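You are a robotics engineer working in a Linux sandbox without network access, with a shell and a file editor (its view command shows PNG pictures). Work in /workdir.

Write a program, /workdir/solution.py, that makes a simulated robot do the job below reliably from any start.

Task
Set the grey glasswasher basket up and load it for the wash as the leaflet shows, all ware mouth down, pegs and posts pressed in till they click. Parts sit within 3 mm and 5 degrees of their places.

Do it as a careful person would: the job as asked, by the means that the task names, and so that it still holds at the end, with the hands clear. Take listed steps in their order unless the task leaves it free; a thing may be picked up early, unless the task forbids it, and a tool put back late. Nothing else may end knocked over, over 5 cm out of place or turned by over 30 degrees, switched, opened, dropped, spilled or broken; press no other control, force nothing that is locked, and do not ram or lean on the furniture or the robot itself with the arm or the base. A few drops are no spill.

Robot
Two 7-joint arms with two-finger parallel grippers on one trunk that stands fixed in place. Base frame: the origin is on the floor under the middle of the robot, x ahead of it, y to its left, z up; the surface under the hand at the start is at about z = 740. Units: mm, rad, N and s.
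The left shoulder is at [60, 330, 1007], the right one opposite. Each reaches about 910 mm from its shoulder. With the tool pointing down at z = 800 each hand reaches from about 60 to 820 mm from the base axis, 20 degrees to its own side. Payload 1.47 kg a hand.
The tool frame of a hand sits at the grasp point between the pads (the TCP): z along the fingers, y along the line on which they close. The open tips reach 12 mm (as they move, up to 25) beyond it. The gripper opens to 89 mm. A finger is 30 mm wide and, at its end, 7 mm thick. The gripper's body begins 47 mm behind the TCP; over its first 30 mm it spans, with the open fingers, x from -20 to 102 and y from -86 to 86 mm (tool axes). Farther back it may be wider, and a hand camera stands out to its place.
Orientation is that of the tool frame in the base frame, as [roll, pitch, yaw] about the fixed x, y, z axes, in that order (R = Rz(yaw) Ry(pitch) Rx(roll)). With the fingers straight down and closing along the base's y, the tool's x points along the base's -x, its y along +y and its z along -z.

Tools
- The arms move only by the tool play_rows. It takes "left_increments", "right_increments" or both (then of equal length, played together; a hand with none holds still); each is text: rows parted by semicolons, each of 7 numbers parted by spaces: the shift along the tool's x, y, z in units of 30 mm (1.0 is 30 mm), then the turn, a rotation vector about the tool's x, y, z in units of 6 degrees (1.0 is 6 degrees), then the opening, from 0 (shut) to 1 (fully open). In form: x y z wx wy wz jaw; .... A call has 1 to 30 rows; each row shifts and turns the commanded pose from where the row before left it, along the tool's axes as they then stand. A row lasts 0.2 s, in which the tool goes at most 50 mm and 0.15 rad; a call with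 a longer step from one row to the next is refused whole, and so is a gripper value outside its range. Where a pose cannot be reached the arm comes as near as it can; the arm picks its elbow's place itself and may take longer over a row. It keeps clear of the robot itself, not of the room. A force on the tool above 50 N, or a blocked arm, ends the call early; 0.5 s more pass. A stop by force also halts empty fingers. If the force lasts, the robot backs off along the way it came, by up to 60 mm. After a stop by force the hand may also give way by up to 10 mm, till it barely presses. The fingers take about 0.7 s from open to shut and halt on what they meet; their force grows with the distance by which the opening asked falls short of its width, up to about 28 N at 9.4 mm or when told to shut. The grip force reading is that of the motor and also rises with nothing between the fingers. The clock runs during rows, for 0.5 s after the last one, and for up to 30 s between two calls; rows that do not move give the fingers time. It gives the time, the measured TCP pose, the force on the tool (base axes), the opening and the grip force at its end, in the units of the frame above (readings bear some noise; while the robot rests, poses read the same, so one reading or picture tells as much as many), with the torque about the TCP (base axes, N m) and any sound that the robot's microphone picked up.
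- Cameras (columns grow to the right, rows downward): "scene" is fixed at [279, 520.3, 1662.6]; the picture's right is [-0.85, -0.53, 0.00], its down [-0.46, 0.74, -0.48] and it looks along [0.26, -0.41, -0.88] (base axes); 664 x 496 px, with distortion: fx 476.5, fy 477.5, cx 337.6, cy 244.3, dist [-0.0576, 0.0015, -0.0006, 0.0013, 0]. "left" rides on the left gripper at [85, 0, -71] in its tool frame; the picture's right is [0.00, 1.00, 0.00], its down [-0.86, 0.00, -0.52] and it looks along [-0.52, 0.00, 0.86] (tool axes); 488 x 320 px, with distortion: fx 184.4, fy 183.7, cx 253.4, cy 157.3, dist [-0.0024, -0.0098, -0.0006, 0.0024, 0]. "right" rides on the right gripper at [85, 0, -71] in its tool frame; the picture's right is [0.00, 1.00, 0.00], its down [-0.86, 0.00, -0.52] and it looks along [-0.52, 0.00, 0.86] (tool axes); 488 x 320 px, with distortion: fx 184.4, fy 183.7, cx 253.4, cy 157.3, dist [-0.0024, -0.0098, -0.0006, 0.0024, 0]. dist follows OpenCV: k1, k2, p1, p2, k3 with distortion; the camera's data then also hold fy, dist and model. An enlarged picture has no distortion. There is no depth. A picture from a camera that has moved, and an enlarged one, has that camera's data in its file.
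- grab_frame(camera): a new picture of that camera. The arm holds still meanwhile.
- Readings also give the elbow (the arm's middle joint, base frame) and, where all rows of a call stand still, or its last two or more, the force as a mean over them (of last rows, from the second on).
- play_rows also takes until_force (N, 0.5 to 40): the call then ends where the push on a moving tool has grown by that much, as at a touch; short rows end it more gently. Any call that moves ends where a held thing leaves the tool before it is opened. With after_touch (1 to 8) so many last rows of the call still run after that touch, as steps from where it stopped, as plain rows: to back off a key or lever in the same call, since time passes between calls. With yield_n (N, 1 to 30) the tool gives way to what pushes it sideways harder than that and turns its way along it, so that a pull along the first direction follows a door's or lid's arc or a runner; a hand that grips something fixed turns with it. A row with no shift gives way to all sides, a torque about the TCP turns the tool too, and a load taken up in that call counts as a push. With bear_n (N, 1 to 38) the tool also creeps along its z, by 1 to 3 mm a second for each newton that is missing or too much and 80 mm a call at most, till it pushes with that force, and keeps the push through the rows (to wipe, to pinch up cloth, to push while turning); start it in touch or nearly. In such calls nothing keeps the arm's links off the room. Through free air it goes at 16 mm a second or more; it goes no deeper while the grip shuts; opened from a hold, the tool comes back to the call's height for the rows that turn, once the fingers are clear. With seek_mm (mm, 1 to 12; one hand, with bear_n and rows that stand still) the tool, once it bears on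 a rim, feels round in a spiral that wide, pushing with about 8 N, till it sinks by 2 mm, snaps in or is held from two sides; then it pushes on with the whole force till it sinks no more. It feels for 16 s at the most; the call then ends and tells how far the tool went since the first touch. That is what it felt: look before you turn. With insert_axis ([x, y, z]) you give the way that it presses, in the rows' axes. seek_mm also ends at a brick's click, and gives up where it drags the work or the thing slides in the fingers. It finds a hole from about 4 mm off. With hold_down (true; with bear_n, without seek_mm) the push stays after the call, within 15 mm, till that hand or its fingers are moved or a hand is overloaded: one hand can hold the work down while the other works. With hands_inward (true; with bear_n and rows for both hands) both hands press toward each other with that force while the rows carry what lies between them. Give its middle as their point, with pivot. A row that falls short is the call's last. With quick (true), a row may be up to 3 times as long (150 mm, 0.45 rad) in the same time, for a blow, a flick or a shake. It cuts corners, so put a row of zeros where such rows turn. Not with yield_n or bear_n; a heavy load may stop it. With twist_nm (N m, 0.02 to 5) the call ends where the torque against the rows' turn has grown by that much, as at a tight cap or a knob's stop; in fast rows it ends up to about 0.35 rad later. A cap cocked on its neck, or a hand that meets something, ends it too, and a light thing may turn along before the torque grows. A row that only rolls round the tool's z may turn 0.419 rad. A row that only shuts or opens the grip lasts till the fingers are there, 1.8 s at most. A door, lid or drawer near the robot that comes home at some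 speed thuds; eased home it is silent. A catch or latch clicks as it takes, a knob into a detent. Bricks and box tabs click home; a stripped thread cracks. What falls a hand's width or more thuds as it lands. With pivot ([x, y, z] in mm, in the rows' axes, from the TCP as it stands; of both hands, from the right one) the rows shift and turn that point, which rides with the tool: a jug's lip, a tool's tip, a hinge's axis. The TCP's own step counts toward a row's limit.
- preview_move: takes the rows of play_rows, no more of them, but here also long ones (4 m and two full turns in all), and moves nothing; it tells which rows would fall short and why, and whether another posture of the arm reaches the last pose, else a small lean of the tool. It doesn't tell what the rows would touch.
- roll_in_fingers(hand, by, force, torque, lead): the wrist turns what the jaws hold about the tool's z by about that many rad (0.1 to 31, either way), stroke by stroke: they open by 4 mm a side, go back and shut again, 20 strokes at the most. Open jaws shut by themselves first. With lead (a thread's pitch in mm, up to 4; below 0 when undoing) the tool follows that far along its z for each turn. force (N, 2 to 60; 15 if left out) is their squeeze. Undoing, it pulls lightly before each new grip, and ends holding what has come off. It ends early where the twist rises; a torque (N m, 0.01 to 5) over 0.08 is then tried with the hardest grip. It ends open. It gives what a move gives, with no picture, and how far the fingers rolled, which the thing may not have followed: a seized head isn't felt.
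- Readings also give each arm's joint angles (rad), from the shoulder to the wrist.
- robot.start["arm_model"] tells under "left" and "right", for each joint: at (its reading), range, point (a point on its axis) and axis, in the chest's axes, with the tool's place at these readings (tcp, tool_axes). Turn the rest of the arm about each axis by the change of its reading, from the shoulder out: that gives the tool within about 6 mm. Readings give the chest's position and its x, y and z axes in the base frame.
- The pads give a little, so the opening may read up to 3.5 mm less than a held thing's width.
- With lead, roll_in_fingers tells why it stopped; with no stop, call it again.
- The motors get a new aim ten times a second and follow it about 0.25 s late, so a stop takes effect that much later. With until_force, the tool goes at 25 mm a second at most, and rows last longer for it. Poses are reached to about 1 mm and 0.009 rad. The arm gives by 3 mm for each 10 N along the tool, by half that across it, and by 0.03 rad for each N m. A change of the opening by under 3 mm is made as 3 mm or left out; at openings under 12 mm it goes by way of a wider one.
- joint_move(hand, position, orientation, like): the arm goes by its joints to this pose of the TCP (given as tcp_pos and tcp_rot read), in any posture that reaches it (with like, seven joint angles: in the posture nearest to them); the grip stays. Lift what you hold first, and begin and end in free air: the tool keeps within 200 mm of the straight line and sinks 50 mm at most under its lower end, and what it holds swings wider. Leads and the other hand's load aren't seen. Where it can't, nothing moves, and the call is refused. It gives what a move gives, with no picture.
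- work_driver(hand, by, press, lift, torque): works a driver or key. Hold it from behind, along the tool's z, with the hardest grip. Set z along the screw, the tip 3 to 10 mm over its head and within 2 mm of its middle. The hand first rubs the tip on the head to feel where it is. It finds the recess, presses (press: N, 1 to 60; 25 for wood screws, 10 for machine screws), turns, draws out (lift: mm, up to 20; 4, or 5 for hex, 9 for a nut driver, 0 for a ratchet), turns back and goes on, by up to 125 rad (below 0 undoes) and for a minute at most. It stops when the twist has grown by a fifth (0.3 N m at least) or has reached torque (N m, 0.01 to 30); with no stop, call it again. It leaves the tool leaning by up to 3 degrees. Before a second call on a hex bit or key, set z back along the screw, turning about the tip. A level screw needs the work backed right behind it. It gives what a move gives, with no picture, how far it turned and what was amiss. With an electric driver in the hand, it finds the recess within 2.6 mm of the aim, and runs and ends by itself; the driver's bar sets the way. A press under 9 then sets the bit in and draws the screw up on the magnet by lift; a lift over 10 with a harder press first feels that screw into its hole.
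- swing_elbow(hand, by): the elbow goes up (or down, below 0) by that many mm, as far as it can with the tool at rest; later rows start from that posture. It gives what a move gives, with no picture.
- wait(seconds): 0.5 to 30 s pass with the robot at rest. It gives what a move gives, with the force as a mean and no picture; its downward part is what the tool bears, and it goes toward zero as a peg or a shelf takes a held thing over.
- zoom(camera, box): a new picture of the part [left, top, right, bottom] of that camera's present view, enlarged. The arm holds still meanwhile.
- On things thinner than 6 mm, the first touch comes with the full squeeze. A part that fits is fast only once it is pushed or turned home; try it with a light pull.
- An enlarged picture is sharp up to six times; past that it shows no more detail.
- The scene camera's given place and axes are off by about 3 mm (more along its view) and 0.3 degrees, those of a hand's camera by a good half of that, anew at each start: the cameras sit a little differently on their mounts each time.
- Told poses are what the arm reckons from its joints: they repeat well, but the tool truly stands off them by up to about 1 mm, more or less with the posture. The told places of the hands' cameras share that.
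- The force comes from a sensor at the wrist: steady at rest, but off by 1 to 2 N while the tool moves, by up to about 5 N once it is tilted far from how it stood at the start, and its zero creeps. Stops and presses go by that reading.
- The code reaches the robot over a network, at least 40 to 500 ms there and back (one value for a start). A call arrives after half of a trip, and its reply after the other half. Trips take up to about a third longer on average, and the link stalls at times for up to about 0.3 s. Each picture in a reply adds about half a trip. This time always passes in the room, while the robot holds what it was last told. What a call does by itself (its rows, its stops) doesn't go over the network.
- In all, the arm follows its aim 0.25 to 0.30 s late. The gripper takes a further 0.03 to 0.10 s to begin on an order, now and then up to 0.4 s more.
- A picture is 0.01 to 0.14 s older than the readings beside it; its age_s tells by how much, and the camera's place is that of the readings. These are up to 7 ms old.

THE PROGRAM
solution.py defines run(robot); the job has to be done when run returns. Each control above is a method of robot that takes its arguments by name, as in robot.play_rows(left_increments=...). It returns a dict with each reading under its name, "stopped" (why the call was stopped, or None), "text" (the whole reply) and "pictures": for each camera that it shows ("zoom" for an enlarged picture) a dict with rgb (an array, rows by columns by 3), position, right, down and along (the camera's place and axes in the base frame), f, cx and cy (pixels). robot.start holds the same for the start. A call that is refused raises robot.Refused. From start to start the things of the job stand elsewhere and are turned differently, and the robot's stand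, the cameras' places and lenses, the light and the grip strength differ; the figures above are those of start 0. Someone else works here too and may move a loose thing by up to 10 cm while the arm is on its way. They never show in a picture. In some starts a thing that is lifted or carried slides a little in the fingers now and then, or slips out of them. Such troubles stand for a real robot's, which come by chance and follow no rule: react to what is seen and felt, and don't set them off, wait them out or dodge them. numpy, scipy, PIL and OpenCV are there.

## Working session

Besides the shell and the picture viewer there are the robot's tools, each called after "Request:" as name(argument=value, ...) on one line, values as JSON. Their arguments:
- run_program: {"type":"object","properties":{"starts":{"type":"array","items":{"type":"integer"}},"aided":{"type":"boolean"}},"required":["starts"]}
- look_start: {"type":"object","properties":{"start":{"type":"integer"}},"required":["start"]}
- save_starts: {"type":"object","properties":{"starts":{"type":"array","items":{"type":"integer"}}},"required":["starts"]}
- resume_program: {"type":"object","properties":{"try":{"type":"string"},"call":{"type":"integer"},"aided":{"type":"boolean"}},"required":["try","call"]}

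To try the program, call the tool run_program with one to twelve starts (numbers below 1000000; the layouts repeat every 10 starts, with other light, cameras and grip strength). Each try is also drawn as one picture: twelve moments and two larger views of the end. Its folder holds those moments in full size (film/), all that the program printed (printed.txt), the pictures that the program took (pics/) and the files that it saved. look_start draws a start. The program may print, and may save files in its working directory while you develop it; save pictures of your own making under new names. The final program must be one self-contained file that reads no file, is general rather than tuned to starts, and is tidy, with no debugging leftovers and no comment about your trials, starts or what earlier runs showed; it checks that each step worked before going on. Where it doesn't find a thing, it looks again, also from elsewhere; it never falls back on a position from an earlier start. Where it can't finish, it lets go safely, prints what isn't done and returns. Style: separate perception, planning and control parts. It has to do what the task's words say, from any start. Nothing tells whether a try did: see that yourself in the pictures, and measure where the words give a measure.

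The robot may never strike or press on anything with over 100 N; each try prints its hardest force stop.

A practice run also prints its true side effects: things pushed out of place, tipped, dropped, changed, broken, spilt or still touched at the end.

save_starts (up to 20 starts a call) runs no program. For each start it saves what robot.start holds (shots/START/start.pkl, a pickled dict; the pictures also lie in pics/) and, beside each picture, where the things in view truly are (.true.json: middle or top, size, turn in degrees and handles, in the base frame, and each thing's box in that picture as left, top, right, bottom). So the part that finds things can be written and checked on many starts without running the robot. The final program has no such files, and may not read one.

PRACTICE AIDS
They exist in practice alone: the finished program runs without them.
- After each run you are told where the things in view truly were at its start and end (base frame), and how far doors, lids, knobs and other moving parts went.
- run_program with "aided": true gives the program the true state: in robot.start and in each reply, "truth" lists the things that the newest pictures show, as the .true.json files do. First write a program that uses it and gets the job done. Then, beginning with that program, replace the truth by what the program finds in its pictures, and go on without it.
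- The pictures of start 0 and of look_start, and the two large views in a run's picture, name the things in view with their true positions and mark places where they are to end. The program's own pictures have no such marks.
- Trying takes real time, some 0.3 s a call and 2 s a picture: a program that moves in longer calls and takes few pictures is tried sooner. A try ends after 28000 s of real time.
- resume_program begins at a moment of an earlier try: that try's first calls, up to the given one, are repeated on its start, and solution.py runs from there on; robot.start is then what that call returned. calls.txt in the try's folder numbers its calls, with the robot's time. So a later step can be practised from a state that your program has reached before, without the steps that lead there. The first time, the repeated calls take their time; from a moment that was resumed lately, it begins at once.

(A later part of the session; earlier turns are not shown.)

```bash
cd /workdir && sed -n 251,470p src/50_planning.py && cat src/60_control.py
```

```text
            return np.inf
        gap = room(pose, opening, solids, gap)
    if gap < 0.8 or chain.slack(shifted(tool, way_in)) < -8:
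        return np.inf
    return 1.5 * shortfall(gap, 4, 0.8) + reach_cost(chain, tool)


def plan_place(chain, scene, place, grasp):
    """The cost and the tool pose for seating a thing that is held so."""
    seat, solids = scene.seat(place), scene.solids(place)
    tools = [seat @ grasp.spun(spin).tool for spin in spins(place.kind)]
    options = [(0.6 * shortfall(chain.slack(tool), 15, 0) + 0.1 * (1 - tool[0, 0]), tool) for tool in tools]
    return cheapest([(cost, tool) for cost, tool in options if tool[2, 2] < -0.6],
                    lambda tool: grasp_cost(chain, tool, grasp, solids, Z * (place.entry + 10)))


def placing_grasps(chain, scene, place):
    """The grasps from above with which this arm can seat the thing, with that cost added."""
    grasps = []
    for grasp in sorted(top_grasps(place.kind), key=lambda grasp: grasp.cost):
        if place.kind.profile is not None and grasps and grasp.cost > min(other.cost for other in grasps) + 0.9:
            break
        grasp.cost += plan_place(chain, scene, place, grasp)[0]
        if np.isfinite(grasp.cost):
            grasps.append(grasp)
    return grasps


def takeovers(held, grasps, kind):
    """The (cost, grasp) pairs with which the other hand finds room beside the hand that holds a thing."""
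    giver = [solid.at(held.tool) for opening in (held.width, held.opening) for solid in finger_solids(opening)]
    giver += [solid.at(held.tool) for solid in body_solids(held.opening) + [CAMERA_SOLID]]
    pairs = []
    for grasp in grasps:
        for spun in (grasp.spun(spin) for spin in spins(kind, 30) + yaw_of(held.tool @ make_pose(axes=turn(Z * np.pi / 2)))):
            gap = least_gap(carry(spun.tool, finger_points(round(spun.width))), giver, 4)
            if gap > 1:
                apart = least_gap(carry(spun.tool, body_points(round(spun.opening))), giver, 30)
                pairs.append((spun.cost + shortfall(gap, 4, 1) + shortfall(apart, 30, 12), spun))
    return [(cost, grasp) for cost, grasp in pairs if np.isfinite(cost)]


HANDOVER_COST = 1.5
DETOUR_COST = 5.0


def plan_pick(chain, other_chain, scene, thing, place):
    """The cost and the grasp for picking a thing up on its way to its place.

    A thing that stands is taken from above and goes straight there. One that
    lies is taken across and handed over. Where that can't be done, it is taken
    in any way, to be laid down at a better spot.
    """
    kind, solids = thing.kind, scene.solids(thing)
    direct = placing_grasps(chain, scene, place) if thing.axis[2] > 0.7 else []
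    indirect = side_grasps(kind) + end_grasps(kind) if kind.profile is not None else []
    onward = placing_grasps(other_chain, scene, place) if indirect else []
    failed = [tool for spot, tool in scene.setbacks if tool is not None and np.linalg.norm(spot - thing.middle) < 15]
    options = []
    for grasp in direct + indirect:
        for spun in (grasp.spun(spin) for spin in spins(kind, 10)):
            tool = thing.pose @ spun.tool
            if tool[2, 2] < -0.45 and chain.slack(tool) > 0:
                cost = spun.cost + lean_cost(tool) + 0.1 * (1 - tool[0, 0]) + HANDOVER_COST * (grasp not in direct)
                cost += 2 * sum(distance < 7 and angle < 0.4 for distance, angle in (pose_gap(tool, t) for t in failed))
                options.append((cost, (spun, grasp)))
    known = {}

    def extra_cost(option):
        spun, grasp = option
        tool = thing.pose @ spun.tool
        cost = grasp_cost(chain, tool, spun, solids, -APPROACH * tool[:3, 2])
        if np.isfinite(cost) and grasp not in direct:
            if grasp not in known:
                known[grasp] = min([cost for cost, _ in takeovers(grasp, onward, kind)] + [DETOUR_COST])
            cost += known[grasp]
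        return cost

    cost, option = cheapest(options, extra_cost)
    return cost, option and option[0]


def plan_handover(giver, taker, scene, place, held):
    """The thing's pose for passing it between the hands, and the taker's grasp; None if there is no way."""
    pairs = sorted(takeovers(held, placing_grasps(taker, scene, place), place.kind), key=lambda pair: pair[0])[:24]
    solids = scene.solids()
    towards = np.sign(taker.shoulder[1])
    options = []
    for x, y, height in lattice((440, 520), (-120, 0, 120), (150, 210)):
        for lean, heading in lattice((30, 50, 70), (60, 90, 120, 150)) * DEG:
            axis = turn(Z * towards * heading) @ turn(Y * lean) @ Z
            level = make_pose((x, y, scene.table + height), axes_along(axis, Z))
            for spin in spins(place.kind, 30) - np.arctan2(*-held.tool[1::-1, 2]):
                pose = level @ make_pose(axes=turn(Z * spin))
                if (pose @ held.tool)[2, 2] < -0.3:
                    cost = height / 300 + abs(y + towards * 120) / 400 + abs(heading - 100 * DEG) / 3
                    cost += 0.3 * (lean_cost(pose @ held.tool) + 1.5 * lean ** 2)
                    options += [(cost + more, (pose, grasp)) for more, grasp in pairs]
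    known = {}

    def hand_cost(chain, tool, opening):
        cost = shortfall(room(tool, opening, solids, 40), 40, 20)
        return cost + reach_cost(chain, tool) if np.isfinite(cost) else cost

    def extra_cost(option):
        pose, grasp = option
        if id(pose) not in known:
            known[id(pose)] = hand_cost(giver, pose @ held.tool, held.opening)
        return known[id(pose)] + (hand_cost(taker, pose @ grasp.tool, grasp.opening)
                                  if np.isfinite(known[id(pose)]) else 0)

    return cheapest(options, extra_cost)[1]


def plan_lay_down(chain, scene, load, held):
    """The tool pose for laying a thing down, as it is held, on a free spot within easy reach."""
    spots = lattice(np.arange(-170, -139, 30), np.arange(-90, 91, 45), [-BASKET_HEIGHT])
    spots = list(carry(scene.basket.pose, spots))
    if scene.holder:
        spots += list(carry(scene.holder.pose, lattice(np.arange(25, 126, 25), (-25, 0, 25), [0])))
    solids = scene.solids()
    flat = abs(load.axis[2]) < 0.7
    level = unit(load.axis * (1, 1, 0)) if flat else Z * np.sign(load.axis[2])
    axes = turn(unit(np.cross(load.axis, level)) * angle_between(load.axis, level)) @ load.pose[:3, :3]
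    surface = np.vstack([solid.skin(6) for solid in load.kind.solids])
    options = []
    for spot, yaw in itertools.product(spots, np.arange(0, 360, 30) * DEG):
        pose = make_pose(spot, turn(Z * yaw) @ axes)
        points = carry(pose, surface)
        pose = shifted(pose, spot - (*points[:, :2].mean(0), points[:, 2].min()))
        cost = shortfall(least_gap(carry(pose, surface), [solid for solid in solids if solid.top > spot[2] + 3], 30), 30, 8)
        options.append((cost + (spot[2] < scene.table + 2) + 0.2 * abs(pose[1, 2]), pose @ held.tool))
    return cheapest(options, lambda tool: grasp_cost(chain, shifted(tool, 1.5 * Z), held, solids, 60 * Z))[1]


# --- Views and routes --------------------------------------------------------

SIGHT_LINE = unit([-0.42, 0, 0.9])     # in the tool frame, from the camera out over the fingertips


def plan_view(chain, tool, opening, solids, points, distance, direction_cost, screens=()):
    """A tool pose from which its camera sees the points, given the cost of each line of sight."""
    target = points.mean(0)
    sight_axes = axes_along(SIGHT_LINE)
    options = []
    for direction in -spread_directions(range(0, 76, 15), 20 * DEG):
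        seen = np.ones(len(points), bool)
        for solid in screens:
            seen &= ~solid.hides(target - distance * direction, points)
        cost = direction_cost(direction) + 3 * (1 - seen.mean())
        for yaw, farther in itertools.product(np.arange(0, 360, 30) * DEG, (1, 1.25)):
            axes = axes_along(direction, turn(Z * yaw) @ X) @ sight_axes.T
            pose = make_pose(target - farther * distance * direction - axes @ CAMERA_PLACE, axes)
            if chain.slack(pose) > 0 and pose[2, 2] < -0.1:
                turning = np.linalg.norm(rotvec_of(tool[:3, :3].T @ axes))
                options.append((cost + 0.1 * lean_cost(pose) + 0.1 * turning + 2 * (farther - 1), pose))

    def extra_cost(pose):
        cost = shortfall(room(pose, opening, solids, 45), 45, 25)
        return cost + reach_cost(chain, pose) if np.isfinite(cost) else cost

    return cheapest(options, extra_cost)[1]


def side_view(load, tool):
    """The cost of each line of sight for watching a held thing: low, and across that of the hand's own camera."""
    if load.kind.profile is None:
        return lambda direction: 3 * (0.7 - min(abs(direction @ tool[:3, 1]), 0.7)) + 0.5 * (direction[2] + 0.5) ** 2
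    return lambda direction: 3 * (0.65 - min(abs(direction @ tool[:3, 1]), 0.65)) ** 2 + 3 * (direction[2] + 0.4) ** 2


def within_reach(chain, tool):
    """The pose, drawn towards the shoulder if the arm would fall short of it."""
    inward = unit((chain.shoulder - tool[:3, 3]) * (1, 1, 0))
    return shifted(tool, inward * 1.1 * max(0.0, -4 - chain.slack(tool)))


def plan_route(chain, joints, start, goal, opening, held, solids, table):
    """Tool poses, one to a row, that lead clear of everything to the goal: up, across and down."""
    cargo = np.vstack([solid.skin(8) for solid in held.solids]) if held else finger_points(round(opening))
    extent = np.vstack([cargo, body_points(round(opening))])

    def gap(tool):
        return least_gap(carry(tool, cargo), solids, room(tool, opening, solids, 15))

    def lifted(tool, height):
        return shifted(tool, Z * max(0.0, height - carry(tool, extent)[:, 2].min()))

    def route(height, drawn_back):
        first, last = (shifted(tool, -drawn_back * tool[:3, 2] * (1, 1, 0)) for tool in (start, goal))
        corners = [start, first, lifted(first, height), lifted(last, height), last, goal]
        poses = []
        for leg, (a, b) in enumerate(zip(corners, corners[1:])):
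            if leg == 2:
                poses += [lifted(pose, height) for pose in blend(a, b, 0.14, 38, extra_roll, eased=True)]
            elif pose_gap(a, b)[0] > 1:
                poses += blend(a, b, 0.14, 30, eased=True)
        return [within_reach(chain, pose) for pose in poses[:-1]] + [goal]

    wanted = min(gap(start), gap(goal)) - 2
    extra_roll = chain.winding(joints, start, goal)
    distance, angle = pose_gap(start, goal)
    heights = [-np.inf] if distance + 60 * (angle + abs(extra_roll)) < 130 else []
    heights += [table + (CARRYING_HEIGHT if held else SAFE_HEIGHT) + 35 * k for k in range(5)]
    best = (-np.inf, None)
    for drawn_back, height in itertools.product((0, 90, 180), heights):
        poses = route(height, drawn_back)
        least = min(gap(pose) for pose in poses)
        if least > best[0]:
            best = (least, poses)
        if least >= wanted:
            break
    return best[1]


# =============================================================================
# Control: the arms
# =============================================================================

EMPTY_GRIP = 0.4
LONGEST_LEAD = 34.0     # an arm whose aim is farther ahead of it counts as blocked


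class Trouble(Exception):
    """A step did not work out; the job looks again and retries."""


class Blocked(Trouble):
    """An arm could not go where it was sent."""


class Astray(Trouble):
    """A thing has slipped from the fingers or has been moved; it was last known to be here."""

    def __init__(self, message, thing):
        super().__init__(f"the {thing.kind.name} {message}")
        self.thing = thing


def told_pose(readings, side):
    return make_pose(readings[f"{side}_tcp_pos"], Rotation.from_euler("xyz", readings[f"{side}_tcp_rot"]).as_matrix())


class Arm:
    """One arm with its gripper and camera."""

    def __init__(self, rig, side):
        self.rig, self.side = rig, side
        self.chain = Chain(rig.robot.start, side)
        self.rest = make_pose((520, np.sign(self.chain.shoulder[1]) * 470, 980), pointing_down(0))
        self.aim = self.pose            # the commanded pose, which rows add to
        self.jaw = FULL_OPENING         # the commanded opening
        self.held = None                # what it holds, posed in the tool frame
        self.gains = white_balance([rig.robot.start["pictures"][side]])
        self.mount_errors = []

    def reading(self, name):
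        return np.array(self.rig.readings[f"{self.side}_{name}"], float)

    @property
    def pose(self):
        return told_pose(self.rig.readings, self.side)

    @property
    def opening(self):
        return float(self.reading("gripper_width"))

    @property
    def mount_error(self):
        return np.median(self.mount_errors, 0) if self.mount_errors else np.zeros(3)

    @property
    def load(self):
        """The held thing where it is now."""
        return self.held.at(self.pose)

    @property
    def grasp(self):
        return Grasp(inverse(self.held.pose), self.opening + 1.5, 0.0)

    @property
    def hand_solids(self):
        return [solid.at(self.pose) for solid in finger_solids(self.opening) + body_solids(self.opening)]

    @property
    def solids(self):
        """Hand, camera and forearm, as the other arm meets them."""
        wrist, elbow = backed(self.pose, Chain.WRIST_BACK + 20)[:3, 3], self.reading("elbow")
        forearm = Solid.rod(0, 0, (0, np.linalg.norm(elbow - wrist)), 65).at(make_pose(wrist, axes_along(elbow - wrist)))
        return self.hand_solids + [CAMERA_SOLID.at(self.pose), forearm]

    def play(self, poses, **options):
        """Run through the poses, one to a row; tells whether the way was gone to its end."""
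        for first in range(0, len(poses), 30):
            rows = []
            for pose in poses[first:first + 30]:
                step = inverse(self.aim) @ pose
                numbers = [*step[:3, 3] / 30, *rotvec_of(step[:3, :3]) / (6 * DEG), self.jaw / FULL_OPENING]
                rows.append(" ".join(f"{number:.5f}" for number in numbers))
                self.aim = pose
            stopped = self.rig.call("play_rows", **{f"{self.side}_increments": ";".join(rows)}, **options)["stopped"]
            if stopped:
                self.aim = self.pose
            self.check_grip(stopped or "")
            if stopped:
                return False
        return True

    def check_grip(self, stopped=""):
        if self.held and (self.opening < EMPTY_GRIP or "left the tool" in stopped):
            load, self.held = self.load, None
            raise Astray("has slipped from the fingers", load)

    def follow(self, poses):
        """Go through poses in free air."""
        finished = self.play(poses)
        distance, angle = pose_gap(self.pose, poses[-1])
        if distance > 2 or angle > 0.02:
            self.aim = self.pose
        if not finished or distance > 8 or angle > 0.06:
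            raise Blocked(f"the {self.side} hand did not get there")

    def move(self, goal, step=15.0):
        self.follow(blend(self.aim, goal, 0.08, step, eased=True))

    def settle(self, goal):
        """Go to a pose, and take up what the arm stops short by."""
        self.move(goal)
        for _ in range(2):
            pose = self.pose
            distance, angle = pose_gap(pose, goal)
            if distance < 0.6 and angle < 0.006:
                return
            self.play([make_pose(self.aim[:3, 3] + 0.7 * (goal - pose)[:3, 3],
                                 turn(0.7 * rotvec_of(goal[:3, :3] @ pose[:3, :3].T)) @ self.aim[:3, :3])])

    def feel(self, way, force, step=2.0):
        """Creep along a way till the push has grown by so much; tells how far the tool got."""
        start, origin = self.aim, self.pose[:3, 3]
        finished = self.play(blend(start, shifted(start, way), 1, step), until_force=force)
        gone = float((self.pose[:3, 3] - origin) @ unit(way))
        if not finished:
            self.aim = shifted(start, (self.pose - start)[:3, 3] @ unit(way) * unit(way))
        return gone

    def press(self, depth, most):
        """Push straight down, harder step by step, till something clicks or has sunk by the depth.

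        The aim leads the tool by what the arm gives, so the push has no sideways
        part that would drag the basket. Returns how far the tool sank.
        """
        clicks, zero, top = self.rig.clicks, self.reading("force"), self.pose[2, 3]
        start, full = self.aim, 0
        for _ in range(12):
            force = self.reading("force") - zero
            full += force[2] > most - 2.5
            if self.rig.clicks > clicks or top - self.pose[2, 3] > depth or full >= 2:
                break
            shift, spin = self.chain.give(self.reading("joint angles"), force - Z * min(force[2] + 12, most + 1))
            share = np.clip((LONGEST_LEAD - pose_gap(self.aim, self.pose)[0]) / np.linalg.norm(shift), 0, 1)
            full += share < 0.1
            goal = make_pose(self.aim[:3, 3] + share * shift, turn(share * spin) @ self.aim[:3, :3])
            if not self.play(blend(self.aim, goal, 1, 3) + [goal]):
                break
        sunk = top - self.pose[2, 3]
        self.play(blend(self.aim, shifted(start, -Z * (sunk - 0.5)), 1, 8))
        return sunk

    def set_jaw(self, opening):
        opening = float(np.clip(opening, 0, FULL_OPENING))
        if abs(opening - self.jaw) > 0.5:
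            self.jaw = opening
            self.play([self.aim])

    def change_posture(self, goal):
        """Go by the joints to a pose in free air, into the elbow-up posture."""
        self.rig.call("joint_move", hand=self.side, position=goal[:3, 3].tolist(), like=self.chain.posture(goal).tolist(),
                      orientation=Rotation.from_matrix(goal[:3, :3]).as_euler("xyz").tolist())
        self.aim = self.pose

    def look(self, points=None, margin=10.0):
        """A view from the hand's camera: enlarged on the points, or else whole."""
        if points is None:
            picture = self.rig.call("grab_frame", camera=self.side)["pictures"][self.side]
        else:
            picture = self.rig.call("zoom", camera=self.side, box=self.frame_on(points, margin))["pictures"]["zoom"]
        return View(picture, self.gains, self.mount_error, self.hand_solids + self.rig.other(self).solids)

    def frame_on(self, points, margin):
        """The box in the hand camera's picture that holds the points."""
        start = self.rig.robot.start
        view = View(start["pictures"][self.side], mount_error=self.mount_error)
        points = carry(told_pose(start, self.side) @ inverse(self.pose), np.atleast_2d(points))
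        pixels, pad = view.project(points), (margin / view.pixel_size(points))[:, None]
        low, high = np.clip((pixels - pad).min(0), 0, view.size), np.clip((pixels + pad).max(0), 0, view.size)
        size = view.size * np.clip(((high - low) / view.size).max(), 1 / 6, 0.98)
        corner = np.clip((low + high - size) / 2, 0, view.size - size)
        return [round(float(value), 1) for value in (*corner, *(corner + size))]

    def calibrate(self):
        """Measure the camera's place once more against the open fingers."""
        if len(self.mount_errors) < 5 and self.opening > FULL_OPENING - 0.5:
            error = measure_mount(self.look(carry(self.pose, lattice((-16, 16), (-55, 55), (-10, 12))), 4), self.pose)
            if error is not None:
                self.mount_errors.append(self.mount_error + error)


class Rig:
    """The robot: its two arms and its newest readings."""

    def __init__(self, robot):
        self.robot = robot
        self.readings = dict(robot.start)
        self.clicks = 0
        self.left, self.right = Arm(self, "left"), Arm(self, "right")
        self.arms = (self.right, self.left)

    def call(self, control, **arguments):
        try:
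            reply = getattr(self.robot, control)(**arguments)
        except self.robot.Refused as refusal:
            for arm in self.arms:
                arm.aim = arm.pose
            raise Blocked(f"{control} was refused: {refusal}") from refusal
        self.readings.update(reply)
        heard = reply["text"].partition("heard:")[2]
        self.clicks += "snap" in heard or "click" in heard
        return reply

    def other(self, arm):
        return self.right if arm is self.left else self.left
```

```bash
cd /workdir && cat src/65_skills.py
```

```text
# =============================================================================
# Control: looking and moving about the table
# =============================================================================

PLAIN = 0.8     # the share of its outline that a peg or post has to show from close by
PARTS_SIDE = [(-130, 40), (-130, -180), (-130, -400), (130, -400), (170, -180), (170, 40)]
WARE_SIDE = [(60, 200), (60, 360), (-110, 360), (-110, 200)]


def from_direction(wanted, weight=2.0):
    """The cost of a line of sight that should be this one."""
    return lambda direction: weight * angle_between(direction, wanted) ** 2


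def across(views, target, angle=45 * DEG):
    """The cost of a line of sight that should cross those of the given views, and come from above."""
    def cost(direction):
        crossing = sum((angle_between(direction, target - view.eye) - angle) ** 2 for view in views)
        return 4 * crossing + 0.7 * angle_between(direction, -Z) ** 2
    return cost


def around(point, reach):
    return np.add(point[0], (-reach, reach)), np.add(point[1], (-reach, reach))


class Scout:
    """Moves the arms about the table and keeps the scene up to date."""

    def __init__(self, rig, scene):
        self.rig, self.scene = rig, scene

    def obstacles(self, arm):
        other = self.rig.other(arm)
        return self.scene.solids() + other.solids + (other.load.solids if other.held else [])

    def travel(self, arm, goal):
        solids = self.obstacles(arm) + [solid.grown(25) for solid in self.rig.other(arm).solids[-3:]]
        table = self.scene.table if self.scene.basket else TABLE_GUESS
        arm.follow(plan_route(arm.chain, arm.reading("joint angles"), arm.aim, goal, arm.opening, arm.held,
                              solids, table))

    def park(self, arm):
        if pose_gap(arm.pose, arm.rest)[0] > 5:
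            self.travel(arm, arm.rest)
        if np.abs(arm.reading("joint angles")[[0, 2, 4]]).max() > 1.0 and not arm.held:
            arm.change_posture(arm.rest)

    def free_arm(self, point):
        """The empty hand that is nearer to the point."""
        return min(self.rig.arms, key=lambda arm: (bool(arm.held), np.linalg.norm(arm.chain.shoulder - point)))

    def go_to_view(self, arm, points, distance, direction_cost, without=None):
        screens = [solid for solid in self.scene.solids(without)[1:] + self.rig.other(arm).solids
                   if solid.distance(points).min() < distance]
        pose = plan_view(arm.chain, arm.pose, arm.opening, self.obstacles(arm), points, distance, direction_cost,
                         screens)
        if pose is not None:
            self.travel(arm, pose)
        return pose is not None

    def close_views(self, points, margin, distance, without=None, count=2, arm=None):
        """Enlarged views of the points, from different sides."""
        arm = arm or self.free_arm(points.mean(0))
        self.park(self.rig.other(arm))
        arm.set_jaw(FULL_OPENING)
        views = []
        for _ in range(count):
            cost = across(views, points.mean(0)) if views else from_direction((0.3, 0, -1))
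            if self.go_to_view(arm, points, distance, cost, without):
                views.append(arm.look(points, margin))
        if not views:
            raise Trouble("no view could be had")
        return views

    def sweep(self, spots):
        """Whole pictures from high over the given spots of the table."""
        views = []
        for spot in spots:
            arm = self.free_arm(spot)
            self.park(self.rig.other(arm))
            arm.set_jaw(FULL_OPENING)
            if self.go_to_view(arm, spot[None], 340, from_direction(-Z, 4)):
                arm.calibrate()
                views.append(arm.look())
        return views

    # --- The basket ---

    def find_basket(self):
        """Find the basket with no guess but the table's height."""
        for spot in ((580, 50), (560, 250), (560, -150), (700, 50)):
            views = self.sweep([np.array([*spot, TABLE_GUESS])])
            if views:
                basket = match_marks(BASKET, views, np.add(spot[0], (-170, 170)), np.add(spot[1], (-250, 250)),
                                     TABLE_GUESS + BASKET_HEIGHT + np.arange(-24, 25, 8), np.arange(-30, 31, 2) * DEG)
                if self.measure_basket(basket, views, 0.45) and self.check_basket():
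                    return
        raise Trouble("the basket is not to be seen")

    def check_basket(self):
        """Measure the basket from close by; tells whether it is about where it was thought to be."""
        basket = self.scene.basket
        return self.measure_basket(basket, self.close_views(carry(basket.pose, BASKET.marks[0][::20]), 20, 290), 0.6)

    def measure_basket(self, basket, views, least_score):
        for reaches in ((9, 7, 5, 4), (3, 2, 1.2, 0.8)):
            load = [place.thing.at(basket.pose) for place in self.scene.places if place.thing]
            basket = fit(basket, views, LEVEL, reaches=reaches, blockers=solids_of(load + self.scene.loose))
        if basket.score > least_score:
            self.scene.basket = basket
        return basket.score > least_score

    # --- Loose things ---

    def survey(self, kinds, attempt=0):
        """Look over the table for these kinds; later attempts look farther afield and from elsewhere."""
        scene = self.scene
        own_side, other_side = (WARE_SIDE, PARTS_SIDE) if kinds[0] in WARE else (PARTS_SIDE, WARE_SIDE)
        offsets = np.add(own_side + other_side * (attempt > 0), [(0, 0), (-45, 60), (45, -60)][attempt % 3])
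        views = self.sweep([scene.basket.pose[:3, 3] + (x, y, -BASKET_HEIGHT) for x, y in offsets])
        area = scene.span((-250, 340), (-560, 560) if attempt else (130, 520) if kinds[0] in WARE else (-560, 135))
        if not scene.fixtures and own_side is PARTS_SIDE:
            scene.fixtures = find_leaflet(views, *scene.span((130, 400), (-450, 350)), scene.table)
            scene.fixtures += find_canisters(views, *scene.span((-100, 300), (-680, -460)), scene.table)
        self.note(kinds, views, *area, anyhow=attempt > 0)

    def look_round(self, thing):
        """Look for a thing near where it was last known to be."""
        scene = self.scene
        scene.forget([thing])
        spot = np.array([*thing.middle[:2], scene.table + 30])
        self.note([thing.kind], self.close_views(spot[None], 150, 300, count=3), *around(spot, 135), anyhow=True)

    def note(self, kinds, views, xs, ys, anyhow):
        """Replace what is known of these kinds in an area by what the views show."""
        scene = self.scene
        scene.forget([thing for thing in scene.loose if thing.kind in kinds
                      and xs[0] < thing.middle[0] < xs[1] and ys[0] < thing.middle[1] < ys[1]])
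        for kind in kinds:
            if scene.missing(kind):
                dividers = [thing for thing in scene.loose if thing.kind in DIVIDERS]
                if kind.stem and dividers and scene.holder is None:
                    scene.holder = holder_under(dividers, views)
                scene.loose += self.search(kind, views, xs, ys, anyhow)
        for thing in scene.loose:
            if thing.kind in kinds and thing.kind in WARE:
                thing.score = max(thing.score, support(thing, views, scene.solids(thing)[1:]))

    def search(self, kind, views, xs, ys, anyhow=False):
        """Things of a kind in an area, as they are wont to lie, or else anyhow."""
        scene, table = self.scene, self.scene.table
        if kind in DIVIDERS:
            found = find_dividers(kind, views, xs, ys, table + HOLDER_HEIGHT + DIVIDER_HEIGHT)
            return [thing for thing in found if clearance(thing.middle, [scene.inside]) > 0]
        tries = 3 + 3 * scene.missing(kind)
        others = scene.placed + [thing for thing in scene.loose if not thing.kind.stem and thing.score > SURE]
        blockers = solids_of(others + [scene.basket]) + (scene.holder.solids[1:] if scene.holder else [])
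        taken = blockers + scene.fixtures
        if kind in WARE:
            found = find_round(kind, views, xs, ys, [table + TRAY_HEIGHT + kind.height / 2], Z[None], UPRIGHT, tries,
                               blockers, taken + [scene.inside])
        else:
            heights = table + np.r_[kind.radius + np.array([0, 7, 15]), [50] * (kind is POST)]
            found = find_round(kind, views, xs, ys, heights, LYING_OR_STANDING, LOOSE, tries, blockers,
                               taken + [scene.inside])
        if anyhow:
            heights = table + np.arange(0.9 * kind.radius, 2 * kind.radius + 85, 0.6 * kind.radius)
            found += find_round(kind, views, xs, ys, heights, ANY_DIRECTION, LOOSE, tries, blockers,
                                taken + solids_of(thing for thing in found if thing.score > PLAIN))
        return without_overlaps(found)

    def inspect(self, hint):
        """Look closely at a thing; returns it as it is now, or None if it is not there, and the views."""
        scene, kind = self.scene, hint.kind
        views = self.close_views(hint.skin(25), 50 if kind.stem else 15, 200 if kind.stem else 250, hint)
        scene.forget([hint])
        if kind.stem:
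            self.note_neighbours(hint, views)
        freedom = LOOSE if kind.stem else (20, 20, 4, 0.05, 0.05, 0.2)
        seen = fit(hint, views, freedom, hint.pose[:3, :3], (7, 5, 3, 2, 1.2, 0.8),
                   [solid for solid in scene.solids()[1:] if solid.distance(hint.middle) > 0])
        if kind.stem:
            seen.score *= coloured_share(seen, views, scene.solids()[1:] if hint.score < SURE else ())
        if seen.score > (PLAIN if kind.stem else SURE):
            scene.loose.append(seen)
        rivals = [thing for thing in scene.loose if thing.kind is kind and np.linalg.norm(thing.middle - hint.middle) < 18]
        best = max(rivals, key=lambda thing: thing.score, default=None)
        scene.forget([thing for thing in rivals if thing is not best])
        return best, views

    def note_neighbours(self, hint, views):
        """Measure the holder and the small parts that the views show whole."""
        scene = self.scene

        def in_sight(thing):
            return min(view.sees(thing.corners).mean() for view in views) > 0.7

        near = [thing for thing in scene.loose if thing.kind.stem and in_sight(thing)]
        if scene.holder and clearance(hint.middle, scene.holder.solids[1:]) < 45:
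            scene.holder = fit(scene.holder, views, (1.5, 1.5, 0.1, 1e-4, 1e-4, 0.005), reaches=(3, 2, 1.2, 0.8),
                               blockers=solids_of(near + [hint]))
        found = [thing for kind in PEGS + [POST] if scene.missing(kind)
                 for thing in self.search(kind, views, *around(hint.middle, 60))
                 if thing.score > PLAIN and in_sight(thing)]
        scene.forget([thing for thing in scene.loose if thing.kind.stem and (
            thing in near and thing.score < PLAIN or clearance(thing.middle, solids_of(found)) < 0)])
        scene.loose += found

    def locate(self, kind):
        """A loose thing of this kind, seen from close by, and the views that show it."""
        scene = self.scene
        for attempt in range(4):
            for _ in range(8):
                hint = max((thing for thing in scene.loose if thing.kind is kind), key=scene.promise, default=None)
                if hint is None or scene.promise(hint) < (0.6, 0.5, 0.3, -np.inf)[attempt]:
                    break
                thing, views = self.inspect(hint)
                if thing:
                    return thing, views
                scene.setbacks.append((hint.middle, None))
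                if hint.score > SURE and not kind.stem:
                    self.look_round(hint)
            if attempt < 3:
                self.survey([kind], attempt)
        raise Trouble(f"no {kind.name} is to be found")


# =============================================================================
# Control: handling things
# =============================================================================

class Handler:
    """Picks things up, passes them between the hands and seats them."""

    def __init__(self, rig, scene, scout):
        self.rig, self.scene, self.scout = rig, scene, scout

    def take(self, arm, thing, tool, grasp):
        """Bring the open hand to a grasp, feeling its way over the last stretch, and close it."""
        arm.settle(backed(tool, 30))
        if arm.feel(30 * tool[:3, 2], 4) < 27:
            arm.move(backed(tool, APPROACH))
            raise Trouble("the fingers met something on their way in")
        arm.set_jaw(0)
        if not max(grasp.width - 5, EMPTY_GRIP) < arm.opening < grasp.width + 2.5:
            arm.set_jaw(grasp.opening)
            arm.move(backed(tool, APPROACH))
            raise Trouble(f"the {thing.kind.name} is not between the fingers")
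        arm.held = thing.at(inverse(arm.pose))

    def best_pick(self, scene, thing, place):
        """The cost, the grasp and the arm for picking a thing up."""
        plans = [(*plan_pick(arm.chain, self.rig.other(arm).chain, scene, thing, place), arm) for arm in self.rig.arms]
        return min(plans, key=lambda plan: plan[0])

    def pick(self, thing, views, grasp, arm):
        scene = self.scene
        self.scout.park(self.rig.other(arm))
        arm.set_jaw(grasp.opening)
        self.scout.travel(arm, backed(thing.pose @ grasp.tool, APPROACH))
        view, blockers = arm.look(thing.corners, 8), scene.solids(thing)[1:]
        seen = fit(thing, views + [view], (2, 2, 2, 0.03, 0.03, 0.03), reaches=(2.5, 1.5, 1), blockers=blockers)
        scene.setbacks.append((thing.middle, thing.pose @ grasp.tool))
        if support(seen, [view], blockers) < 0.45:
            raise Astray("is no longer where it was", thing)
        self.take(arm, seen, seen.pose @ grasp.tool, grasp)
        scene.setbacks.pop()
        scene.forget([thing])
        arm.feel(Z * 24, 20, 4)

    def check_load(self, arm, views):
        """Measure how the thing sits in the fingers."""
        load = find_in_hand(arm.load, arm.pose, views, self.scene.solids()[1:])
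        if load is None:
            arm.check_grip()
            raise Trouble(f"the {arm.held.kind.name} can't be made out in the hand")
        arm.held = load.at(inverse(arm.pose))

    def hand_over(self, giver, pose, grasp):
        taker, kind = self.rig.other(giver), giver.held.kind
        self.scout.park(taker)
        self.scout.travel(giver, pose @ giver.grasp.tool)
        taker.set_jaw(grasp.opening)
        self.scout.travel(taker, backed(pose @ grasp.tool, APPROACH))
        self.check_load(giver, [arm.look(giver.load.corners, 12) for arm in (giver, taker)])
        tool = nearest_twin(giver.load, pose) @ grasp.tool
        if least_gap(carry(tool, finger_points(round(grasp.width))), giver.hand_solids, 3) < 0:
            taker.move(backed(taker.aim, 30))
            raise Trouble(f"the {kind.name} has shifted in the fingers")
        self.take(taker, giver.load, tool, grasp)
        giver.held = None
        giver.set_jaw(max(giver.opening, 2 * kind.radius if kind.stem else 0) + 12)
        giver.move(backed(giver.aim, APPROACH))
        self.check_load(taker, [arm.look(taker.load.corners, 12) for arm in (giver, taker)])
        self.scout.park(giver)

    def lay_down(self, arm):
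        """Put the held thing on a free spot."""
        tool = plan_lay_down(arm.chain, self.scene, arm.load, arm.grasp)
        if tool is None:
            raise Trouble("there is no free spot")
        self.scout.park(self.rig.other(arm))
        self.scout.travel(arm, shifted(tool, Z * 25))
        arm.feel(-Z * 32, 3)
        self.scene.loose.append(Thing(arm.held.kind, arm.load.pose, 1.0))
        self.let_go(arm)

    def let_go(self, arm):
        arm.held = None
        arm.set_jaw(arm.opening + 10)
        arm.move(within_reach(arm.chain, shifted(arm.aim, Z * APPROACH)))

    def basket_views(self, lookers, points, load):
        """Views of the points, each made to agree with the basket."""
        scene = self.scene
        views = [looker.look(points, 22) for looker in lookers]
        views = [view for view in views if register(view, scene.basket, solids_of(scene.placed + load))]
        if not views:
            raise Astray("is not where it was", scene.basket)
        return views

    def line_up(self, arm, place, lookers):
        """Measure the held thing against the basket, and bring it over its seat."""
        seat = self.scene.seat(place)
        for _ in range(4):
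            points = np.vstack([arm.load.corners, seat[:3, 3] + Z * place.entry / 2])
            self.check_load(arm, self.basket_views(lookers, points, [arm.load]))
            goal = nearest_twin(Thing(place.kind, seat), arm.load.pose)
            if room(goal @ arm.grasp.tool, arm.opening, self.scene.solids(place), 2) < -1:
                raise Trouble(f"the {place.kind.name} has shifted in the fingers")
            if np.abs(arm.load.at(goal @ inverse(arm.load.pose)).corners - arm.load.corners)[:, :2].max() < 0.8:
                break
            arm.settle(shifted(goal @ arm.grasp.tool, Z * (place.entry + 8)))

    def seat(self, arm, place, tool):
        scene, watcher, kind = self.scene, self.rig.other(arm), place.kind
        self.scout.park(watcher)
        self.scout.travel(arm, shifted(tool, Z * (place.entry + 20)))
        watcher.set_jaw(FULL_OPENING)
        watching = self.scout.go_to_view(watcher, arm.load.skin(25), 200 if kind.stem else 280,
                                         side_view(arm.load, arm.pose))
        lookers = [arm, watcher] if watching else [arm]
        self.line_up(arm, place, lookers)
        clicks, left = self.rig.clicks, arm.load.pose[2, 3] - scene.seat(place)[2, 3]
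        left -= arm.feel(-Z * (left + 3), 5)
        if kind.stem and left < place.entry + 2:
            left -= arm.press(left + 1.5, 30)
        elif kind in DIVIDERS and 1 < left < place.entry - 4:
            left -= arm.press(left, 16)
        if left > (place.entry - 4 if kind.stem else 4):
            arm.feel(Z * (place.entry + 10 - left), 25, 4)
            raise Trouble(f"the {place.name} did not go in")
        place.thing = arm.load.at(inverse(scene.basket.pose))
        grasp = arm.aim
        place.clicked = bool(kind.stem) and self.rig.clicks > clicks
        self.let_go(arm)
        self.measure(place, lookers)
        if kind.stem and not place.clicked:
            self.press_home(arm, place, grasp)
            place.clicked = self.rig.clicks > clicks
            self.measure(place, lookers)

    def press_home(self, arm, place, tool):
        """Press on the top of a peg or post with the shut fingers."""
        thing = place.thing.at(self.scene.basket.pose)
        top = carry(thing.pose, Z * thing.kind.height)
        arm.set_jaw(0)
        arm.settle(make_pose(top + Z * 10 - tool[:3, 2] * tip_reach(0), tool[:3, :3]))
        arm.feel(-Z * 16, 4)
        sunk = arm.press(place.entry + 2, 39)
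        place.thing.pose[2, 3] -= sunk
        arm.move(within_reach(arm.chain, shifted(arm.aim, Z * 35)))
        arm.set_jaw(50)

    def measure(self, place, lookers):
        """Measure how a thing sits in the basket."""
        scene = self.scene
        thing = place.thing.at(scene.basket.pose)
        views = self.basket_views(lookers, thing.corners, [])
        tilt = 0.004 if place.kind.stem else 0.05
        freedom = (0.2, 3, 0.5, 0.03, 0.005, 0.03) if place.kind in DIVIDERS else (5, 5, 5, tilt, tilt, 0.1)
        seen = fit(thing, views, freedom, thing.pose[:3, :3], (6, 4, 3, 2, 1.2, 0.8), scene.solids(place)[1:])
        place.thing = seen.at(inverse(scene.basket.pose))
```

```bash
cd /workdir && cat src/70_job.py; cat dev/replay.py dev/off.py dev/ed.py dev/x1.py
```

```text
# =============================================================================
# The job
# =============================================================================

class Job:
    """Fills the leaflet's places one by one, and sets right what goes wrong on the way."""

    def __init__(self, robot):
        self.rig, self.scene = Rig(robot), Scene()
        self.scout = Scout(self.rig, self.scene)
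        self.handler = Handler(self.rig, self.scene, self.scout)

    @property
    def carrier(self):
        return next((arm for arm in self.rig.arms if arm.held), None)

    def persist(self, what, step, done, tries=14):
        """Repeat a step till it is done, recovering from trouble; tells whether it got done."""
        trouble = None
        for _ in range(tries):
            try:
                if trouble:
                    self.recover(trouble)
                trouble = None
                if done():
                    return True
                step()
            except Trouble as raised:
                print(f"{what}: {raised}")
                trouble = raised
        return done()

    def recover(self, trouble):
        if isinstance(trouble, Blocked):
            self.part_arms()
        elif isinstance(trouble, Astray) and trouble.thing.kind is BASKET:
            if not self.scout.check_basket():
                self.scout.find_basket()
        elif isinstance(trouble, Astray):
            self.scout.look_round(trouble.thing)

    def part_arms(self):
        """Get both arms to their rests, whichever of them is free to go first."""
        arms = sorted(self.rig.arms, key=lambda arm: -arm.pose[2, 3])
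        for arm in arms * 2:
            try:
                self.scout.park(arm)
            except Blocked:
                away = unit((arm.pose - self.rig.other(arm).pose)[:3, 3] * (1, 1, 0))
                arm.feel(50 * away + 25 * Z, 8, 5)

    def get_ready(self):
        for arm in self.rig.arms:
            arm.change_posture(arm.rest)
        self.scout.find_basket()
        self.scout.survey(WARE)
        self.scout.survey(DIVIDERS + PEGS + [POST])

    def advance(self, place):
        """Take the next step that brings a thing to this place."""
        arm = self.carrier
        if arm is None:
            return self.fetch(place)
        if arm.held.kind is place.kind:
            _, tool = plan_place(arm.chain, self.scene, place, arm.grasp)
            if tool is not None:
                self.handler.seat(arm, place, tool)
                return self.judge(place)
            plan = plan_handover(arm.chain, self.rig.other(arm).chain, self.scene, place, arm.grasp)
            if plan is not None:
                return self.handler.hand_over(arm, *plan)
        return self.handler.lay_down(arm)

    def fetch(self, place):
        """Pick up a thing for the place, or else a neighbour that bars the way to it."""
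        scene = self.scene
        thing, views = self.scout.locate(place.kind)
        _, grasp, arm = self.handler.best_pick(scene, thing, place)
        if grasp is not None:
            return self.handler.pick(thing, views, grasp, arm)
        scene.setbacks.append((thing.middle, None))
        for other in sorted(scene.loose, key=lambda other: np.linalg.norm(other.middle - thing.middle))[1:3]:
            if other.kind.stem and self.handler.best_pick(scene.variant([other]), thing, place)[1] is not None:
                return self.shift(other)
        raise Trouble(f"the {thing.kind.name} lies where it can't be taken")

    def shift(self, hint):
        """Move a peg or post to a free spot."""
        thing, views = self.scout.inspect(hint)
        if thing:
            _, grasp, arm = self.handler.best_pick(self.scene, thing, self.scene.next_place(thing.kind))
            if grasp is None:
                raise Trouble(f"the {thing.kind.name} lies where it can't be taken")
            self.handler.pick(thing, views, grasp, arm)
            self.handler.lay_down(arm)

    def hemmed_in_posts(self):
        """The posts that could not be reached once the ware stands in the basket."""
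        scene, loaded = self.scene, self.scene.variant(loaded=True)
        return [thing for thing in scene.loose
                if thing.kind is POST and thing.score > SURE and clearance(thing.middle, [scene.inside]) < 110
                and self.handler.best_pick(loaded, thing, loaded.next_place(POST))[1] is None]

    def judge(self, place):
        """Leave a thing that sits well; count one that does not as loose again."""
        distance, angle = place.error
        allowed = 1.5 if place.kind.stem else 2.2 + 0.4 * place.tries
        if not place.clicked and (distance > allowed or angle > 4 * DEG):
            self.scene.loose.append(Thing(place.kind, self.scene.basket.pose @ place.thing.pose, 2.0))
            place.thing, place.tries = None, place.tries + 1
            raise Trouble(f"it sits {distance:.1f} mm and {angle / DEG:.0f} degrees off")

    def work(self):
        first_ware = self.scene.next_place(WARE[0])
        for place in self.scene.places:
            if place is first_ware:
                for post in self.hemmed_in_posts():
                    self.persist("post", lambda: self.shift(post), lambda: post not in self.scene.loose, 3)
            self.persist(place.name, lambda: self.advance(place), lambda: place.thing is not None)

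    def finish(self):
        self.persist("letting go", lambda: self.handler.lay_down(self.carrier), lambda: not self.carrier, 4)
        self.persist("parking", self.part_arms, lambda: all(pose_gap(arm.pose, arm.rest)[0] < 10 for arm in self.rig.arms), 3)
        for place in self.scene.places:
            if not place.thing:
                print(f"not done: the {place.name}")

    def run(self):
        if self.persist("looking over the table", self.get_ready, lambda: self.scene.loose, 3):
            self.work()
        self.finish()


def run(robot):
    Job(robot).run()
from off import *
KINDS={k.name:k for k in [BASKET,HOLDER,LONG_DIVIDER,CROSS_DIVIDER,POST]+PEGS+WARE}
class Run:
    def __init__(s,name):
        s.root='/workdir/runs/%s/'%name; s.start=pickle.load(open(s.root+'start.pkl','rb'))
        try: s.rec=pickle.load(open(s.root+'rec.pkl','rb'))[0]
        except Exception: s.rec=None
        s.chains={k:Chain(s.start,k) for k in('left','right')}; s.cache={}
    def view(s,n,eye=None):
        d=pickle.load(open(s.root+'v/%d.pkl'%n,'rb')); v=View.__new__(View); v.__dict__.update(d)
        v.rgb=v.rgb.astype(np.float32); v.blockers=[Solid(*b) for b in v.blockers]; v._images={}
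        if eye is not None: v.eye=eye
        return v
    def un(s,x):
        if isinstance(x,list): return [s.un(y) for y in x]
        if isinstance(x,tuple):
            t=x[0]
            if t=='T': return Thing(KINDS[x[1]],x[2],x[3])
            if t=='S': return Solid(*x[1:])
            if t=='V': return s.view(x[1],x[2])
            if t=='K': return KINDS.get(x[1])
            if t=='G': return Grasp(*x[1:])
            if t=='C': return s.chains[x[1]]
            if t=='P': return x
            if t=='Sc':
                sc=Scene(); sc.basket,sc.holder,sc.fixtures,sc.loose=map(s.un,x[1:5])
                for p,t in zip(sc.places,x[5]): p.thing=s.un(t)
                return sc
        return x
    def args(s,k):
        name,a,kw,r=s.rec[k]; a=s.un(a); sc=next((x for x in a if isinstance(x,Scene)),None)
        for i,x in enumerate(a):
            if isinstance(x,tuple) and x[0]=='P': a[i]=next(p for p in sc.places if p.name==x[1])
            if sc and isinstance(x,Thing):
                a[i]=next((t for t in sc.loose if np.allclose(t.pose,x.pose)),x)
        return a,{q:s.un(w) for q,w in kw.items()},s.un(r)
    def call(s,k):
        a,kw,r=s.args(k); return getattr(sol_all,s.rec[k][0])(*a,**kw)
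    def states(s): return pickle.load(open(s.root+'states.pkl','rb'))
import sys,glob,json,time,pickle
src=''.join(open(f).read() for f in sorted(glob.glob('/workdir/src/*.py')))
open('/workdir/tmp/sol_all.py','w').write(src)
sys.path.insert(0,'/workdir/tmp')
from sol_all import *
import sol_all
np.set_printoptions(precision=2,suppress=True,linewidth=160)
def loadpic(f):
    d=json.load(open(f[:-4]+'.json')); d={k:(np.array(v,float) if isinstance(v,list) else v) for k,v in d.items()}
    d['rgb']=cv2.imread(f)[:,:,::-1].copy(); return d
def toolpose(pic):
    r,d,a=[np.array(pic[k]) for k in('right','down','along')]
    R=np.column_stack([-0.855*d-0.518*a,r,-0.518*d+0.855*a])
    return make_pose(pic['position']-R@np.array([85.5,0,-71.7]),R)
def mkview(f,gains=np.ones(3),err=np.zeros(3),w=88.9):
    p=loadpic(f); T=toolpose(p)
    return View(p,gains,err,[s.at(T) for s in finger_solids(w)+body_solids(w)])
def overlay(view,things,s=1,gamma=1.0):
    im=(255*(np.clip(view.rgb[:,:,::-1],0,255)/255)**gamma).astype(np.uint8); im=cv2.resize(im,None,fx=s,fy=s,interpolation=cv2.INTER_CUBIC)
    for t in things:
        P,_=outline(view,t); P=P[view.sees(P)]
        for u,v in view.project(P):
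            x,y=int(round((u+.5)*s-.5)),int(round((v+.5)*s-.5)); im[y:y+1,x:x+1]=(255,0,255) if t.kind.colour in('green','light') else (0,255,0)
    return im
def tile(ims,n,f='/workdir/tmp/a.png'):
    h=max(i.shape[0] for i in ims); w=max(i.shape[1] for i in ims)
    T=[np.pad(i,((0,h-i.shape[0]),(0,w-i.shape[1]),(0,0))) for i in ims]
    while len(T)%n: T.append(T[0]*0)
    cv2.imwrite(f,np.vstack([np.hstack(T[k:k+n]) for k in range(0,len(T),n)]))
def desc(t): return '%s %s ax %s yaw %.1f s=%.2f'%(t.kind.name,t.pose[:3,3].round(1),t.axis.round(2),np.degrees(yaw_of(t.pose)),t.score)
def sub(path,old,new):
    path='/workdir/src/'+path if '/' not in path else path
    s=open(path).read(); assert s.count(old)==1,(path,old,s.count(old)); open(path,'w').write(s.replace(old,new))
def between(path,a,b,new):
    path='/workdir/src/'+path if '/' not in path else path
    s=open(path).read(); i=s.index(a); j=s.index(b,i+1) if b else len(s); open(path,'w').write(s[:i]+new+s[j:])
G,T,P,K,L,C,S,J='10_geometry.py 20_things.py 30_perception.py 40_kinematics.py 50_planning.py 60_control.py 65_skills.py 70_job.py'.split()
RESUME=('013_start5',187)
def AFTER(job):
    job.advance(job.scene.places[4])
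    job.handler.press_home(job.rig.left,job.scene.places[4],job.rig.left.aim)
    job.handler.measure(job.scene.places[4],job.rig.arms)
```

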